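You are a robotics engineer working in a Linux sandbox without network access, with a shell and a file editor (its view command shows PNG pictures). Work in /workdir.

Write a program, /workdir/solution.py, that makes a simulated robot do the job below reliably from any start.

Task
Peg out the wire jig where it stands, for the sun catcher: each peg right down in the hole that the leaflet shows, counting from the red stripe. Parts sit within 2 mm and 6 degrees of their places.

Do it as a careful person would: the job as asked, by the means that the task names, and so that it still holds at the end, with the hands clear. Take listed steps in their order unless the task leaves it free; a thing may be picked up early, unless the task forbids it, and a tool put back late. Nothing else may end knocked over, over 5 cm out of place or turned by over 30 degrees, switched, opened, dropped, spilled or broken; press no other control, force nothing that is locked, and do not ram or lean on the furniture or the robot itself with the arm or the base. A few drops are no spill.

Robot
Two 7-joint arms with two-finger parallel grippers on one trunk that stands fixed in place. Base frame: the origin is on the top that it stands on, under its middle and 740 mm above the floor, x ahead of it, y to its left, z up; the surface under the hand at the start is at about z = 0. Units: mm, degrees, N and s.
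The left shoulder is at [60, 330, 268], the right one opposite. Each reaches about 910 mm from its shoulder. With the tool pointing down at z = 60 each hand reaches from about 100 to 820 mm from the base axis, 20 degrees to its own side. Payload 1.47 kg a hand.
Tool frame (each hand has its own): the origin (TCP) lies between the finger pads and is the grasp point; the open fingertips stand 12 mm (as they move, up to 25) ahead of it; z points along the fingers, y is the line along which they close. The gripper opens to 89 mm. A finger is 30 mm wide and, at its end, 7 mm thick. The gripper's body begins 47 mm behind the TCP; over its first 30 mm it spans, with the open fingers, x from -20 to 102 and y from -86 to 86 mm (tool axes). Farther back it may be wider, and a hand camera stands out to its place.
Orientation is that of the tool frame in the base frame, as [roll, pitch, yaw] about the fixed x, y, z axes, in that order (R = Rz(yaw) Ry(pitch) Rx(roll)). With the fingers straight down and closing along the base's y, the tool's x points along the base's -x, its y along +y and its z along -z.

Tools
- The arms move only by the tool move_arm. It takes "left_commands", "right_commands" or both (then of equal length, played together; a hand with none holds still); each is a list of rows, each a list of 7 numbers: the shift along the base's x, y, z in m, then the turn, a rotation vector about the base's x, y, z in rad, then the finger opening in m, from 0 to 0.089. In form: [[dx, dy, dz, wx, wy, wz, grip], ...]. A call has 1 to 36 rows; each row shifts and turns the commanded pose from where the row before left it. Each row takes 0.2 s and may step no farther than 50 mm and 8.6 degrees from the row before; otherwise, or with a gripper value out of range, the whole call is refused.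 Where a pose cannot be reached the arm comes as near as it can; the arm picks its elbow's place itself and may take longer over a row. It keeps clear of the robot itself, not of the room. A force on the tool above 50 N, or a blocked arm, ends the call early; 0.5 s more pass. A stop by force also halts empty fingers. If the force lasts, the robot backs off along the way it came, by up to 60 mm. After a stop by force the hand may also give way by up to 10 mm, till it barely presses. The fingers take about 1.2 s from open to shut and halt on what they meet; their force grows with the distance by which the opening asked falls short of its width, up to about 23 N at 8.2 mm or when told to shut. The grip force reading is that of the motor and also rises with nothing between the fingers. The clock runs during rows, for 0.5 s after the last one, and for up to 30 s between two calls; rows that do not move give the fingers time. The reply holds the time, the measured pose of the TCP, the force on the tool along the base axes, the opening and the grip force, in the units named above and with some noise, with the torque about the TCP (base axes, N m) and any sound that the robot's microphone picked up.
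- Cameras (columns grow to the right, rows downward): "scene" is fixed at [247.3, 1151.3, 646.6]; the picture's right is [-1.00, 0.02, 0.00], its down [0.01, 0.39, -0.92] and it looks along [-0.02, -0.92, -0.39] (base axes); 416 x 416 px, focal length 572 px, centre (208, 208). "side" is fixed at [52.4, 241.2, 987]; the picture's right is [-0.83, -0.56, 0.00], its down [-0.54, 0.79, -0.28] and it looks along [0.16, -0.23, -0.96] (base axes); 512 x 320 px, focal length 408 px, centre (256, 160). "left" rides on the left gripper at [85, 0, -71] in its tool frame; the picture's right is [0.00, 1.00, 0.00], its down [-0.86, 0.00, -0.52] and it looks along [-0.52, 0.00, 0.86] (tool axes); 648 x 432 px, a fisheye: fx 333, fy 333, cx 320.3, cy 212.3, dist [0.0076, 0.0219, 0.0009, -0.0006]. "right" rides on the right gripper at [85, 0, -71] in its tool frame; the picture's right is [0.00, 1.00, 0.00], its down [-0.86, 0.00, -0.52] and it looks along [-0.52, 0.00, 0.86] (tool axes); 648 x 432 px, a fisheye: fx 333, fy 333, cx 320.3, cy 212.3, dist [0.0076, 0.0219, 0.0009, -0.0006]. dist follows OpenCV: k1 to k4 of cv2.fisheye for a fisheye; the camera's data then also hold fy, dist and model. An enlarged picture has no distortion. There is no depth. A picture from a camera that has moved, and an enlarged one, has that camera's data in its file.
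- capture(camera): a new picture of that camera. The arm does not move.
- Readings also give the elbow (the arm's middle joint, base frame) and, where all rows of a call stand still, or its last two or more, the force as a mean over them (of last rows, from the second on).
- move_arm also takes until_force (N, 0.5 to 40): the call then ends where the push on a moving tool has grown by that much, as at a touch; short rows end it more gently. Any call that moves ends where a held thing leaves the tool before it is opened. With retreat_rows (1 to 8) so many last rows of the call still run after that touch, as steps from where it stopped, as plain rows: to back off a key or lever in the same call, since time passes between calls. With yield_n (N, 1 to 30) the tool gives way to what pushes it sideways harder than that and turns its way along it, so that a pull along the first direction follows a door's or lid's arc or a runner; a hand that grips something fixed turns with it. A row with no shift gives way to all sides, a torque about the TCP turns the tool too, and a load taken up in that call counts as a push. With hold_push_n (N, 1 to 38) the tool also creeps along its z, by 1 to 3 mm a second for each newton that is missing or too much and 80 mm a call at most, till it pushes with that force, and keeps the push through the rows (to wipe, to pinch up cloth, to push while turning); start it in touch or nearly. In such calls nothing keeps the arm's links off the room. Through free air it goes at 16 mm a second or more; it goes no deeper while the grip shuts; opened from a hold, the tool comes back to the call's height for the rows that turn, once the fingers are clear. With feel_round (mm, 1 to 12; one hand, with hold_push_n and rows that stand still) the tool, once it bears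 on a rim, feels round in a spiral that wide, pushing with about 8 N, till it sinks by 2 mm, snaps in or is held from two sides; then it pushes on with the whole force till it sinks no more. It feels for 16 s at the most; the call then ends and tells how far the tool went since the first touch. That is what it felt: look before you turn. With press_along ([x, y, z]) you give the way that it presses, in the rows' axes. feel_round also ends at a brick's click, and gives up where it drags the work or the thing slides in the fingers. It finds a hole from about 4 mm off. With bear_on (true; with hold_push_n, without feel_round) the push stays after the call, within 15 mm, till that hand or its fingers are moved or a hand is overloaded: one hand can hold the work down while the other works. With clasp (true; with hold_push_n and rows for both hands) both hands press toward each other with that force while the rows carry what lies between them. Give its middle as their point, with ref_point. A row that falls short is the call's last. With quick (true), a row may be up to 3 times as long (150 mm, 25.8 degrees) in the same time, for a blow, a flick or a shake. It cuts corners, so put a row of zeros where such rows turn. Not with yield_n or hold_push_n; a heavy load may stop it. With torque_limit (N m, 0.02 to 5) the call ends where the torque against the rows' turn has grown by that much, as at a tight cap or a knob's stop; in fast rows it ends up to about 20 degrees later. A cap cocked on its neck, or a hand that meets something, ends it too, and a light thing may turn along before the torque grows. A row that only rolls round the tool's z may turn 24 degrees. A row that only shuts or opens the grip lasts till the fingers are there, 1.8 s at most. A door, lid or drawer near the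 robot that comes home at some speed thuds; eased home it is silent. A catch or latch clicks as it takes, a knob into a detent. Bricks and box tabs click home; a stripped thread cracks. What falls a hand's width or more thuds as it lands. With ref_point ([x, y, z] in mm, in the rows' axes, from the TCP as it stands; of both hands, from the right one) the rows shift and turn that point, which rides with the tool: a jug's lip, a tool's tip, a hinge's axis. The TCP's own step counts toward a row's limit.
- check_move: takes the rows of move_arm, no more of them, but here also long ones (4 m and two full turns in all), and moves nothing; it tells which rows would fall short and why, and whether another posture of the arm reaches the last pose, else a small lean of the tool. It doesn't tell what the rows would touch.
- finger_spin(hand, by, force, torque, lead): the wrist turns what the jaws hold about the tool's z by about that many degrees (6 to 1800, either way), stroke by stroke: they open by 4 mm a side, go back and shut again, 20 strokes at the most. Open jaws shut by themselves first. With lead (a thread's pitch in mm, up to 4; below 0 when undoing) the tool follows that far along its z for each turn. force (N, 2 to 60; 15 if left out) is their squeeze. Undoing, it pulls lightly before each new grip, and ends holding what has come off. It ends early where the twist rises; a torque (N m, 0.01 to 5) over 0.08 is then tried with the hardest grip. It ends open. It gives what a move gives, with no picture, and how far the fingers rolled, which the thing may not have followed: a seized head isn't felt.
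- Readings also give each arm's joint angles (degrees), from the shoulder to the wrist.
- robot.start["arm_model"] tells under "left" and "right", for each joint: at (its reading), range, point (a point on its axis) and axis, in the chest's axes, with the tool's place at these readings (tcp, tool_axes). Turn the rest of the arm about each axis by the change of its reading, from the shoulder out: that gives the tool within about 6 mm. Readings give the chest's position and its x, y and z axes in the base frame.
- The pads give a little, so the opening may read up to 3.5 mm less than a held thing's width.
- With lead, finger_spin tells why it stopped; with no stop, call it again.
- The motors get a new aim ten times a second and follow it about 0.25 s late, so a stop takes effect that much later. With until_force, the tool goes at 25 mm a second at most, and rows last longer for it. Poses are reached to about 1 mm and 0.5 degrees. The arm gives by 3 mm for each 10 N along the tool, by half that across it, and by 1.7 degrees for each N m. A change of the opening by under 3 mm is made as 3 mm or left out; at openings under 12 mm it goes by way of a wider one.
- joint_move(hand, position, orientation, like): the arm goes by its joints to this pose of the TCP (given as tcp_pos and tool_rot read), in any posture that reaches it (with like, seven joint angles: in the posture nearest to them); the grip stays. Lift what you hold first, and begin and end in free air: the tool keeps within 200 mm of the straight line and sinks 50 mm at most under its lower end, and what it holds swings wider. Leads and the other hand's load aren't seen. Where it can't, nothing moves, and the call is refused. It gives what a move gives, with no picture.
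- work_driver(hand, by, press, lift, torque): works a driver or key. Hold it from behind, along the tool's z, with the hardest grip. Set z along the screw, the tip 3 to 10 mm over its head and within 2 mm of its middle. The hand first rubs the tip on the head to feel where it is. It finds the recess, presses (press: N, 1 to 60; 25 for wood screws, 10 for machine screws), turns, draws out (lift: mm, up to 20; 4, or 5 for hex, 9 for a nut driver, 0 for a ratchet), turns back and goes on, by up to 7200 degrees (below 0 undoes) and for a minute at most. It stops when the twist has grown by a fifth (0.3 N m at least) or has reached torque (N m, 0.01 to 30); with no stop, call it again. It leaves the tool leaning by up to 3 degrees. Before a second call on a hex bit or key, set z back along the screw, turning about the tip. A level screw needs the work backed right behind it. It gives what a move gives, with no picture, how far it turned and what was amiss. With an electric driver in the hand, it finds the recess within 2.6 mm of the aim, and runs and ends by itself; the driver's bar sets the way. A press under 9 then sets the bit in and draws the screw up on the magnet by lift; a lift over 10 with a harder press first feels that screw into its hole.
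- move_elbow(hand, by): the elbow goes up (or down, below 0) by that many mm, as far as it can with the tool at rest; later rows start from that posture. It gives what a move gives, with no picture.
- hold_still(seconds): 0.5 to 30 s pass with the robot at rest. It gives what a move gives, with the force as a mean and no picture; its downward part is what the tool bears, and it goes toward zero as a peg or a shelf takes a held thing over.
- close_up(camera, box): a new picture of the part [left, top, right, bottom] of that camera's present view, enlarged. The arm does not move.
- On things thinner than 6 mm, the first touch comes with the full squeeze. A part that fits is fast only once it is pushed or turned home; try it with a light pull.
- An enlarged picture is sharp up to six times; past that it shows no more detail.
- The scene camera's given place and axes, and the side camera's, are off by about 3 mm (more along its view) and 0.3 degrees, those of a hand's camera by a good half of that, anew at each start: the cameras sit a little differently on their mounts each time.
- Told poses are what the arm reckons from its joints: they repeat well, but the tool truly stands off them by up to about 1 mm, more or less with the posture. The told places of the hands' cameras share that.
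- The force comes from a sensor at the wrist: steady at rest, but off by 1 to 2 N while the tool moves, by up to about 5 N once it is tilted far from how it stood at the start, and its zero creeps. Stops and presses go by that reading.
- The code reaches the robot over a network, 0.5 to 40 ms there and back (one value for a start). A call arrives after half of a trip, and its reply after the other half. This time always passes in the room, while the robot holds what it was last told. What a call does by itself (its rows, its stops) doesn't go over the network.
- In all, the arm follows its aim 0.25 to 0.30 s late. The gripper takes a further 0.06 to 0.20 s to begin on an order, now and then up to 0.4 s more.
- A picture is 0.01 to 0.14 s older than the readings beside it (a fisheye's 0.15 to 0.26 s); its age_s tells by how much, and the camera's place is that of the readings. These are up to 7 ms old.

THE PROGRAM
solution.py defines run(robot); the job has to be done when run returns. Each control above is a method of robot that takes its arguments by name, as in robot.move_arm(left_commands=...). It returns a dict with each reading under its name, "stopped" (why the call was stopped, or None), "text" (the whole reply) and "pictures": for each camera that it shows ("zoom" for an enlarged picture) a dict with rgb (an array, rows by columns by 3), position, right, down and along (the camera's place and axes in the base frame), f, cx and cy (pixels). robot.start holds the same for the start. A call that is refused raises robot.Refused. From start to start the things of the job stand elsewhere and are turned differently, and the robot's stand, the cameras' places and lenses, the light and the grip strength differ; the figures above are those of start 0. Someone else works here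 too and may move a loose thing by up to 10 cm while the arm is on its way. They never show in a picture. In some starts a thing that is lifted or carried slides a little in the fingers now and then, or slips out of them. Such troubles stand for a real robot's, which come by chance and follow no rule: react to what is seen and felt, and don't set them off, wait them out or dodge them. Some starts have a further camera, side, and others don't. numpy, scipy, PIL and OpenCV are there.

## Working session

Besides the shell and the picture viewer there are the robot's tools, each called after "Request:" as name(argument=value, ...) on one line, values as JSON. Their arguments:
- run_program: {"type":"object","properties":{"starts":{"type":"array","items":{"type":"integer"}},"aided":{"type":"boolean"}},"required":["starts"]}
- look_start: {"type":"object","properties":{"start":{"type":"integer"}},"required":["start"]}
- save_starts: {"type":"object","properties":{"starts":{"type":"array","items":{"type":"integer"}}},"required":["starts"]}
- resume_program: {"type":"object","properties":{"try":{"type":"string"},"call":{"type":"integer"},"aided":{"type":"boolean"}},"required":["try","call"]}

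Start 0 reads:
t: 0.0
left_tcp_pos: [412.9, 333.5, 279.2]
left_tool_rot: [-180.0, 0.1, -179.9]
left_force: [0.0, 0.0, 0.0]
left_moment: [0.0, 0.0, 0.0]
left_gripper_width: 88.9
left_gripper_force: 0.1
left_joint angles: [58.4, -38.3, -45.8, 130.7, -27.0, 79.4, -155.1]
left_elbow: [12.0, 480.1, 521.0]
right_tcp_pos: [390.2, -32.6, 323.4]
right_tool_rot: [-180.0, 0.0, -179.9]
right_force: [0.0, 0.0, 0.0]
right_moment: [0.0, 0.0, 0.0]
right_gripper_width: 88.9
right_gripper_force: 0.1
right_joint angles: [36.7, -6.9, 5.0, 108.8, 0.6, 78.0, -138.6]
right_elbow: [71.1, -315.9, 564.9]
chest position: [0.1, -0.1, 268.0]
chest axes: [[1.0, 0.0004, 0.0], [-0.0004, 1.0, 0.0], [0.0, 0.0, 1.0]]
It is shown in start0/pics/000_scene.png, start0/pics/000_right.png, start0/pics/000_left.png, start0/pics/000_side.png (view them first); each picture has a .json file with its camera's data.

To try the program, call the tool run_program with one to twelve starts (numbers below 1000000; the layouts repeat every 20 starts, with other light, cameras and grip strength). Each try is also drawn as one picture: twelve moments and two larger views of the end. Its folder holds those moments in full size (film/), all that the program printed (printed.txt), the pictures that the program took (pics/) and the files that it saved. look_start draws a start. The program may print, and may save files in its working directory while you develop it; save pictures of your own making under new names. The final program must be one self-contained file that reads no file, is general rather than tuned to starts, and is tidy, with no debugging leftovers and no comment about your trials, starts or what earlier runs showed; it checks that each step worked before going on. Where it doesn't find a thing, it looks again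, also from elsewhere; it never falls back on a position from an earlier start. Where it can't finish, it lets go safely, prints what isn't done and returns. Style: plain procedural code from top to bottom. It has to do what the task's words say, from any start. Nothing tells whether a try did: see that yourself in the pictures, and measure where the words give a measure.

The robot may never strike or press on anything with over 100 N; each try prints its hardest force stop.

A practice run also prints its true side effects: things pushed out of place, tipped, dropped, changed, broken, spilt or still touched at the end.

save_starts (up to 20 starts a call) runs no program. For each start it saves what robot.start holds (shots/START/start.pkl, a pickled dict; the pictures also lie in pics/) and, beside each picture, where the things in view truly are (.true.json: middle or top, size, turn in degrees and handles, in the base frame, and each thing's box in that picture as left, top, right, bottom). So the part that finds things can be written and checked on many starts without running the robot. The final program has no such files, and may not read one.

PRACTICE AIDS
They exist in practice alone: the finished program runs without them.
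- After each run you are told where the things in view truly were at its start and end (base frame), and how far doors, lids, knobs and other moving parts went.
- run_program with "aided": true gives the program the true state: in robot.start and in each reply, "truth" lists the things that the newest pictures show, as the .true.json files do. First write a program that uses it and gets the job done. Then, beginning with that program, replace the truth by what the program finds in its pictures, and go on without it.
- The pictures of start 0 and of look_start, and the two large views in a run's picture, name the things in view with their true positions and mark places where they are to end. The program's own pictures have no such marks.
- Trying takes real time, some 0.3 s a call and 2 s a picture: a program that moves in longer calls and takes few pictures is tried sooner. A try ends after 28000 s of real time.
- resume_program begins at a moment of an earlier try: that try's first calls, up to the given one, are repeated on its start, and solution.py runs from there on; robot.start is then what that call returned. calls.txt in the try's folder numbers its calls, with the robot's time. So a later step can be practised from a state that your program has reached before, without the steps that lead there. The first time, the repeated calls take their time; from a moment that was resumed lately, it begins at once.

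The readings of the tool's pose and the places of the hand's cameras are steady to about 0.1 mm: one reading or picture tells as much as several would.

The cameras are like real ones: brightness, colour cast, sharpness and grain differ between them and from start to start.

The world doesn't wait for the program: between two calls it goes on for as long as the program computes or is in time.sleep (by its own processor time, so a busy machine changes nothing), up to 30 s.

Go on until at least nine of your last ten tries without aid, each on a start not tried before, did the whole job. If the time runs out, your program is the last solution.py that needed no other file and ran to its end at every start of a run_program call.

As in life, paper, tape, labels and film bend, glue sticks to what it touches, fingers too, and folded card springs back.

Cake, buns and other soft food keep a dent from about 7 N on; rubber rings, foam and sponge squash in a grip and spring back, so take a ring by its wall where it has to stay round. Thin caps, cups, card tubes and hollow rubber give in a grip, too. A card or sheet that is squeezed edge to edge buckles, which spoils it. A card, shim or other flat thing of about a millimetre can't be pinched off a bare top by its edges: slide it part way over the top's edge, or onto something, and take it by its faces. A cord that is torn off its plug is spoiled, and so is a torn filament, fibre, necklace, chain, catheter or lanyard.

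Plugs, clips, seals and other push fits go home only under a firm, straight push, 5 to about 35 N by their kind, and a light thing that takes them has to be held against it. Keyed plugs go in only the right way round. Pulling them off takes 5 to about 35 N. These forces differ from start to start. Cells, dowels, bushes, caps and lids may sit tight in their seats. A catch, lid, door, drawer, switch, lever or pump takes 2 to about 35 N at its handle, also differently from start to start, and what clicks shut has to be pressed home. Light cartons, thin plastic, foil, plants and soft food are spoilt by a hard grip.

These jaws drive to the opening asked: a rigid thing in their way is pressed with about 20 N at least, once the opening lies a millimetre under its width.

```bash
cd /workdir; ls -laR . | head -50; cat start0/pics/*.json; nproc; free -g; python3 -c "import cv2, numpy, scipy; print(cv2.__version__, numpy.__version__, scipy.__version__)"
```

```text
.:
total 16
drwxr-xr-x  4 agent agent 4096 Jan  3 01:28 .
drwxr-xr-x 22 root  root  4096 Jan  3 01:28 ..
drwxr-xr-x  2 agent agent 4096 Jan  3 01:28 pics
drwxr-xr-x  3 agent agent 4096 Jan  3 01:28 start0

./pics:
total 8
drwxr-xr-x 2 agent agent 4096 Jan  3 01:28 .
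drwxr-xr-x 4 agent agent 4096 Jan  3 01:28 ..

./start0:
total 12
drwxr-xr-x 3 agent agent 4096 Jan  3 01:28 .
drwxr-xr-x 4 agent agent 4096 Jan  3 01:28 ..
drwxr-xr-x 2 agent agent 4096 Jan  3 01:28 pics

./start0/pics:
total 1372
drwxr-xr-x 2 agent agent   4096 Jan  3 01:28 .
drwxr-xr-x 3 agent agent   4096 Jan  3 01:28 ..
-rw-r--r-- 1 agent agent    266 Jan  1  1970 000_left.json
-rw-r--r-- 1 agent agent 393492 Jan  1  1970 000_left.png
-rw-r--r-- 1 agent agent    267 Jan  1  1970 000_right.json
-rw-r--r-- 1 agent agent 417877 Jan  1  1970 000_right.png
-rw-r--r-- 1 agent agent    195 Jan  1  1970 000_scene.json
-rw-r--r-- 1 agent agent 274534 Jan  1  1970 000_scene.png
-rw-r--r-- 1 agent agent    194 Jan  1  1970 000_side.json
-rw-r--r-- 1 agent agent 281027 Jan  1  1970 000_side.png
{"position": [327.7, 333.4, 349.3], "right": [-0.0015, 1.0, -0.0], "down": [0.8548, 0.0012, 0.5189], "along": [0.5189, 0.0007, -0.8548], "f": 333.0, "cx": 320.3, "cy": 212.3, "fy": 333.0, "dist": [0.0076, 0.0219, 0.0009, -0.0006], "model": "fisheye", "age_s": 0.198}{"position": [304.3, -31.6, 394.0], "right": [-0.0014, 1.0, -0.0006], "down": [0.8554, 0.0015, 0.518], "along": [0.518, 0.0003, -0.8554], "f": 333.0, "cx": 320.3, "cy": 212.3, "fy": 333.0, "dist": [0.0076, 0.0219, 0.0009, -0.0006], "model": "fisheye", "age_s": 0.177}{"position": [247.3, 1151.3, 646.6], "right": [-0.9997, 0.0244, 0.0], "down": [0.0095, 0.3894, -0.921], "along": [-0.0225, -0.9208, -0.3895], "f": 571.5, "cx": 208.0, "cy": 208.0, "age_s": 0.096}{"position": [52.4, 241.2, 987.0], "right": [-0.8278, -0.561, 0.0], "down": [-0.5385, 0.7946, -0.2806], "along": [0.1574, -0.2323, -0.9598], "f": 407.9, "cx": 256.0, "cy": 160.0, "age_s": 0.121}2
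               total        used        free      shared  buff/cache   available
Mem:               3           0           3           0           0           3
Swap:              0           0           0
4.12.0 2.3.5 1.16.1
```

View /workdir/start0/pics/000_scene.png

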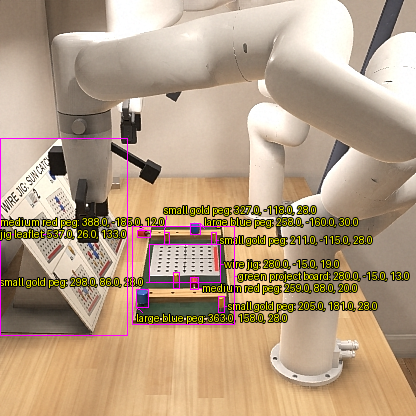

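View /workdir/start0/pics/000_right.png

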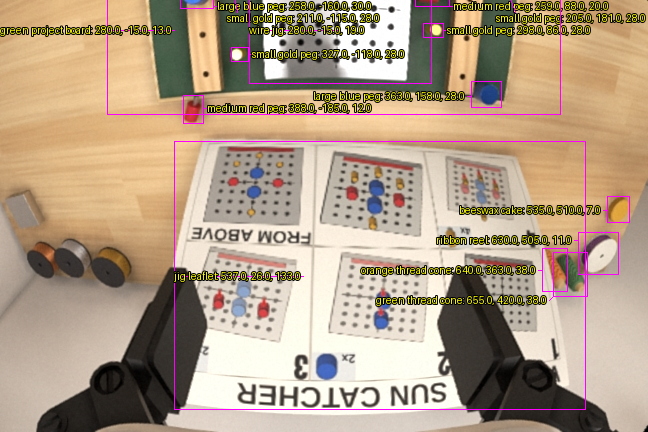

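View /workdir/start0/pics/000_left.png

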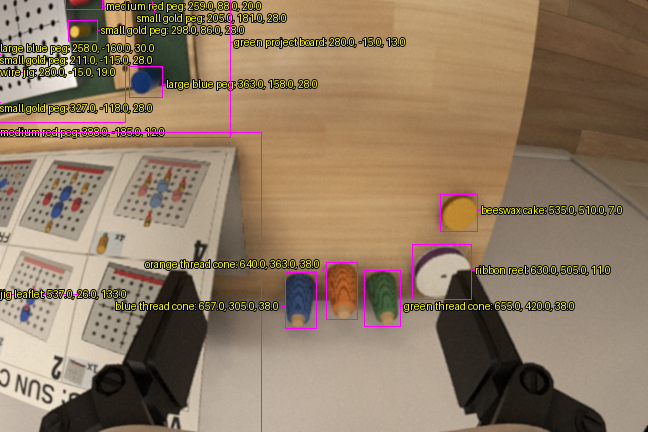

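View /workdir/start0/pics/000_side.png

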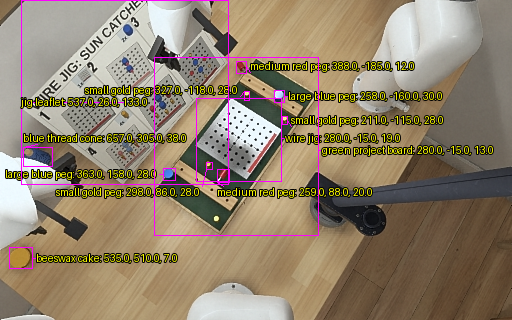

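Request:
save_starts(starts=[0,1,2,3,4,5,6,7,8,9,10,11,12,13,14,15,16,17,18,19])

```text
shots/0: start.pkl, pics/000_scene.true.json, pics/000_right.true.json, pics/000_left.true.json, pics/000_side.true.json
shots/1: start.pkl, pics/000_scene.true.json, pics/000_right.true.json, pics/000_left.true.json, pics/000_side.true.json
shots/2: start.pkl, pics/000_scene.true.json, pics/000_right.true.json, pics/000_left.true.json, pics/000_side.true.json
shots/3: start.pkl, pics/000_scene.true.json, pics/000_right.true.json, pics/000_left.true.json, pics/000_side.true.json
shots/4: start.pkl, pics/000_scene.true.json, pics/000_right.true.json, pics/000_left.true.json, pics/000_side.true.json
shots/5: start.pkl, pics/000_scene.true.json, pics/000_right.true.json, pics/000_left.true.json, pics/000_side.true.json
shots/6: start.pkl, pics/000_scene.true.json, pics/000_right.true.json, pics/000_left.true.json, pics/000_side.true.json
shots/7: start.pkl, pics/000_scene.true.json, pics/000_right.true.json, pics/000_left.true.json, pics/000_side.true.json
shots/8: start.pkl, pics/000_scene.true.json, pics/000_right.true.json, pics/000_left.true.json, pics/000_side.true.json
shots/9: start.pkl, pics/000_scene.true.json, pics/000_right.true.json, pics/000_left.true.json, pics/000_side.true.json
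shots/10: start.pkl, pics/000_scene.true.json, pics/000_right.true.json, pics/000_left.true.json, pics/000_side.true.json
shots/11: start.pkl, pics/000_scene.true.json, pics/000_right.true.json, pics/000_left.true.json, pics/000_side.true.json
shots/12: start.pkl, pics/000_scene.true.json, pics/000_right.true.json, pics/000_left.true.json, pics/000_side.true.json
shots/13: start.pkl, pics/000_scene.true.json, pics/000_right.true.json, pics/000_left.true.json, pics/000_side.true.json
shots/14: start.pkl, pics/000_scene.true.json, pics/000_right.true.json, pics/000_left.true.json, pics/000_side.true.json
shots/15: start.pkl, pics/000_scene.true.json, pics/000_right.true.json, pics/000_left.true.json, pics/000_side.true.json
shots/16: start.pkl, pics/000_scene.true.json, pics/000_right.true.json, pics/000_left.true.json, pics/000_side.true.json
shots/17: start.pkl, pics/000_scene.true.json, pics/000_right.true.json, pics/000_left.true.json, pics/000_side.true.json
shots/18: start.pkl, pics/000_scene.true.json, pics/000_right.true.json, pics/000_left.true.json, pics/000_side.true.json
shots/19: start.pkl, pics/000_scene.true.json, pics/000_right.true.json, pics/000_left.true.json, pics/000_side.true.json
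```

```bash
cd /workdir; ls shots/0 shots/0/pics; cat shots/0/pics/000_side.true.json; echo; python3 -c "
import pickle
s=pickle.load(open('shots/0/start.pkl','rb'))
for k,v in s.items():
    if k=='pictures':
        for c,p in v.items(): print(c,{a:(b if a!='rgb' else b.shape) for a,b in p.items()})
    else: print(k,repr(v))
"
```

```text
shots/0:
pics
start.pkl

shots/0/pics:
000_left.json
000_left.png
000_left.true.json
000_right.json
000_right.png
000_right.true.json
000_scene.json
000_scene.png
000_scene.true.json
000_side.json
000_side.png
000_side.true.json
{"time_s": 0.0, "things": [{"name": "large blue peg", "centre": [363.0, 158.0, 28.0], "size": [24.0, 24.0, 34.0], "yaw": 61.0, "tilt": 1, "foot_top_z": [11.0, 45.0], "box": [163, 168, 175, 180]}, {"name": "large blue peg", "centre": [258.0, -160.0, 30.0], "size": [24.0, 24.0, 34.0], "yaw": -90.0, "tilt": 0, "foot_top_z": [13.0, 47.0], "box": [274, 90, 284, 102]}, {"name": "medium red peg", "centre": [259.0, 88.0, 20.0], "size": [18.0, 18.0, 34.0], "yaw": -179.0, "tilt": 90, "foot_top_z": [9.0, 30.0], "box": [217, 169, 229, 182]}, {"name": "medium red peg", "centre": [388.0, -185.0, 12.0], "size": [18.0, 18.0, 34.0], "yaw": -65.0, "tilt": 102, "foot_top_z": [-2.0, 26.0], "box": [236, 61, 246, 73]}, {"name": "small gold peg", "centre": [205.0, 181.0, 28.0], "size": [12.0, 12.0, 34.0], "yaw": 132.0, "tilt": 0, "foot_top_z": [11.0, 45.0]}, {"name": "small gold peg", "centre": [298.0, 86.0, 28.0], "size": [12.0, 12.0, 34.0], "yaw": -71.0, "tilt": 0, "foot_top_z": [11.0, 45.0], "box": [206, 162, 212, 169]}, {"name": "small gold peg", "centre": [211.0, -115.0, 28.0], "size": [12.0, 12.0, 34.0], "yaw": -167.0, "tilt": 0, "foot_top_z": [11.0, 45.0], "box": [282, 116, 287, 124]}, {"name": "small gold peg", "centre":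 [327.0, -118.0, 28.0], "size": [12.0, 12.0, 34.0], "yaw": 35.0, "tilt": 0, "foot_top_z": [11.0, 45.0], "box": [244, 91, 249, 100]}, {"name": "jig leaflet", "centre": [537.0, 26.0, 133.0], "size": [420.0, 193.0, 265.0], "yaw": -92.0, "tilt": 0, "foot_top_z": [0.0, 265.0], "box": [21, 0, 228, 184]}, {"name": "wire jig", "centre": [280.0, -15.0, 19.0], "size": [154.0, 154.0, 16.0], "yaw": -90.0, "tilt": 0, "foot_top_z": [11.0, 27.0], "box": [196, 98, 281, 181]}, {"name": "green project board", "centre": [280.0, -15.0, 13.0], "size": [440.0, 200.0, 25.0], "yaw": -90.0, "tilt": 0, "foot_top_z": [0.0, 25.0], "box": [154, 57, 318, 235]}, {"name": "orange thread cone", "centre": [640.0, 363.0, 38.0], "size": [44.0, 44.0, 76.0], "yaw": 90.0, "tilt": 0, "foot_top_z": [0.0, 76.0]}, {"name": "beeswax cake", "centre": [535.0, 510.0, 7.0], "size": [48.0, 48.0, 14.0], "yaw": 90.0, "tilt": 0, "foot_top_z": [0.0, 14.0], "box": [9, 247, 32, 268]}, {"name": "blue thread cone", "centre": [657.0, 305.0, 38.0], "size": [44.0, 44.0, 76.0], "yaw": 90.0, "tilt": 0, "foot_top_z": [0.0, 76.0], "box": [23, 147, 52, 166]}, {"name": "green thread cone", "centre": [655.0, 420.0, 38.0], "size": [44.0, 44.0, 76.0], "yaw": 90.0, "tilt": 0, "foot_top_z": [0.0, 76.0]}, {"name": "ribbon reel", "centre": [630.0, 505.0, 11.0], "size": [80.0, 80.0, 22.0], "yaw": 90.0, "tilt": 0, "foot_top_z": [0.0, 22.0]}]}
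stopped None
text 't: 0.0\nleft_tcp_pos: [412.9, 333.5, 279.2]\nleft_tool_rot: [-180.0, 0.1, -179.9]\nleft_force: [0.0, 0.0, 0.0]\nleft_moment: [0.0, 0.0, 0.0]\nleft_gripper_width: 88.9\nleft_gripper_force: 0.1\nleft_joint angles: [58.4, -38.3, -45.8, 130.7, -27.0, 79.4, -155.1]\nleft_elbow: [12.0, 480.1, 521.0]\nright_tcp_pos: [390.2, -32.6, 323.4]\nright_tool_rot: [-180.0, 0.0, -179.9]\nright_force: [0.0, 0.0, 0.0]\nright_moment: [0.0, 0.0, 0.0]\nright_gripper_width: 88.9\nright_gripper_force: 0.1\nright_joint angles: [36.7, -6.9, 5.0, 108.8, 0.6, 78.0, -138.6]\nright_elbow: [71.1, -315.9, 564.9]\nchest position: [0.1, -0.1, 268.0]\nchest axes: [[1.0, 0.0004, 0.0], [-0.0004, 1.0, 0.0], [0.0, 0.0, 1.0]]'
t 0.0
left_tcp_pos [412.9, 333.5, 279.2]
left_tool_rot [-180.0, 0.1, -179.9]
left_force [0.0, 0.0, 0.0]
left_moment [0.0, 0.0, 0.0]
left_gripper_width 88.9
left_gripper_force 0.1
left_joint angles [58.4, -38.3, -45.8, 130.7, -27.0, 79.4, -155.1]
left_elbow [12.0, 480.1, 521.0]
right_tcp_pos [390.2, -32.6, 323.4]
right_tool_rot [-180.0, 0.0, -179.9]
right_force [0.0, 0.0, 0.0]
right_moment [0.0, 0.0, 0.0]
right_gripper_width 88.9
right_gripper_force 0.1
right_joint angles [36.7, -6.9, 5.0, 108.8, 0.6, 78.0, -138.6]
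right_elbow [71.1, -315.9, 564.9]
chest position [0.1, -0.1, 268.0]
chest axes [[1.0, 0.0004, 0.0], [-0.0004, 1.0, 0.0], [0.0, 0.0, 1.0]]
scene {'position': array([ 247.3, 1151.3,  646.6]), 'right': array([-0.9997,  0.0244,  0.    ]), 'down': array([ 0.0095,  0.3894, -0.921 ]), 'along': array([-0.0225, -0.9208, -0.3895]), 'f': 571.5, 'cx': 208.0, 'cy': 208.0, 'age_s': 0.096, 'rgb': (416, 416, 3)}
right {'position': array([304.3, -31.6, 394. ]), 'right': array([-1.4e-03,  1.0e+00, -6.0e-04]), 'down': array([0.8554, 0.0015, 0.518 ]), 'along': array([ 5.180e-01,  3.000e-04, -8.554e-01]), 'f': 333.0, 'cx': 320.3, 'cy': 212.3, 'fy': 333.0, 'dist': array([ 0.0076,  0.0219,  0.0009, -0.0006]), 'model': 'fisheye', 'age_s': 0.177, 'rgb': (432, 648, 3)}
left {'position': array([327.7, 333.4, 349.3]), 'right': array([-0.0015,  1.    , -0.    ]), 'down': array([0.8548, 0.0012, 0.5189]), 'along': array([ 5.189e-01,  7.000e-04, -8.548e-01]), 'f': 333.0, 'cx': 320.3, 'cy': 212.3, 'fy': 333.0, 'dist': array([ 0.0076,  0.0219,  0.0009, -0.0006]), 'model': 'fisheye', 'age_s': 0.198, 'rgb': (432, 648, 3)}
side {'position': array([ 52.4, 241.2, 987. ]), 'right': array([-0.8278, -0.561 ,  0.    ]), 'down': array([-0.5385,  0.7946, -0.2806]), 'along': array([ 0.1574, -0.2323, -0.9598]), 'f': 407.9, 'cx': 256.0, 'cy': 160.0, 'age_s': 0.121, 'rgb': (320, 512, 3)}
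arm_model {'left': {'at': [58.41, -38.34, -45.77, 130.66, -26.96, 79.42, -155.12], 'range': [[-175.0, 175.0], [-116.0, 118.0], [-175.0, 175.0], [-3.0, 181.0], [-175.0, 175.0], [-95.0, 178.0], [-175.0, 175.0]], 'point': [[60.0, 330.0, 0.0], [60.0, 330.0, 0.0], [-35.2, 484.8, 229.8], [11.9, 480.1, 252.6], [343.6, 365.1, 257.9], [343.6, 365.1, 257.9], [412.7, 333.2, 161.0]], 'axis': [[0.0, 0.0, -1.0], [0.8518, 0.5239, 0.0], [0.325, -0.5284, -0.7843], [0.2997, 0.8441, -0.4446], [-0.8922, 0.413, 0.1828], [0.4203, 0.9074, 0.0013], [-0.0013, -0.0009, 1.0]], 'slides': [False, False, False, False, False, False, False], 'tcp': [412.9, 333.4, 11.2], 'tool_axes': [[-1.0, -0.0005, -0.0013], [-0.0005, 1.0, 0.0009], [0.0013, 0.0009, -1.0]]}, 'right': {'at': [36.67, -6.89, 4.98, 108.82, 0.61, 78.03, -138.56], 'range': [[-175.0, 175.0], [-116.0, 118.0], [-175.0, 175.0], [-3.0, 181.0], [-175.0, 175.0], [-95.0, 178.0], [-175.0, 175.0]], 'point': [[60.0, -330.0, 0.0], [60.0, -330.0, 0.0], [31.8, -351.0, 290.9], [70.7, -316.3, 297.2], [333.2, -83.1, 302.1], [333.2, -83.1, 302.1], [390.2, -32.8, 205.1]], 'axis': [[0.0, 0.0, 1.0], [-0.5973, 0.8021, 0.0], [-0.0963, -0.0717, 0.9928], [-0.6641, 0.7476, -0.0104], [0.7329, 0.6481, -0.2071], [-0.6625, 0.7491, -0.0001], [0.0002, 0.0001, -1.0]], 'slides': [False, False, False, False, False, False, False], 'tcp': [390.2, -32.7, 55.3], 'tool_axes': [[-1.0, -0.0008, -0.0002], [-0.0008, 1.0, 0.0001], [0.0002, 0.0001, -1.0]]}}
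```

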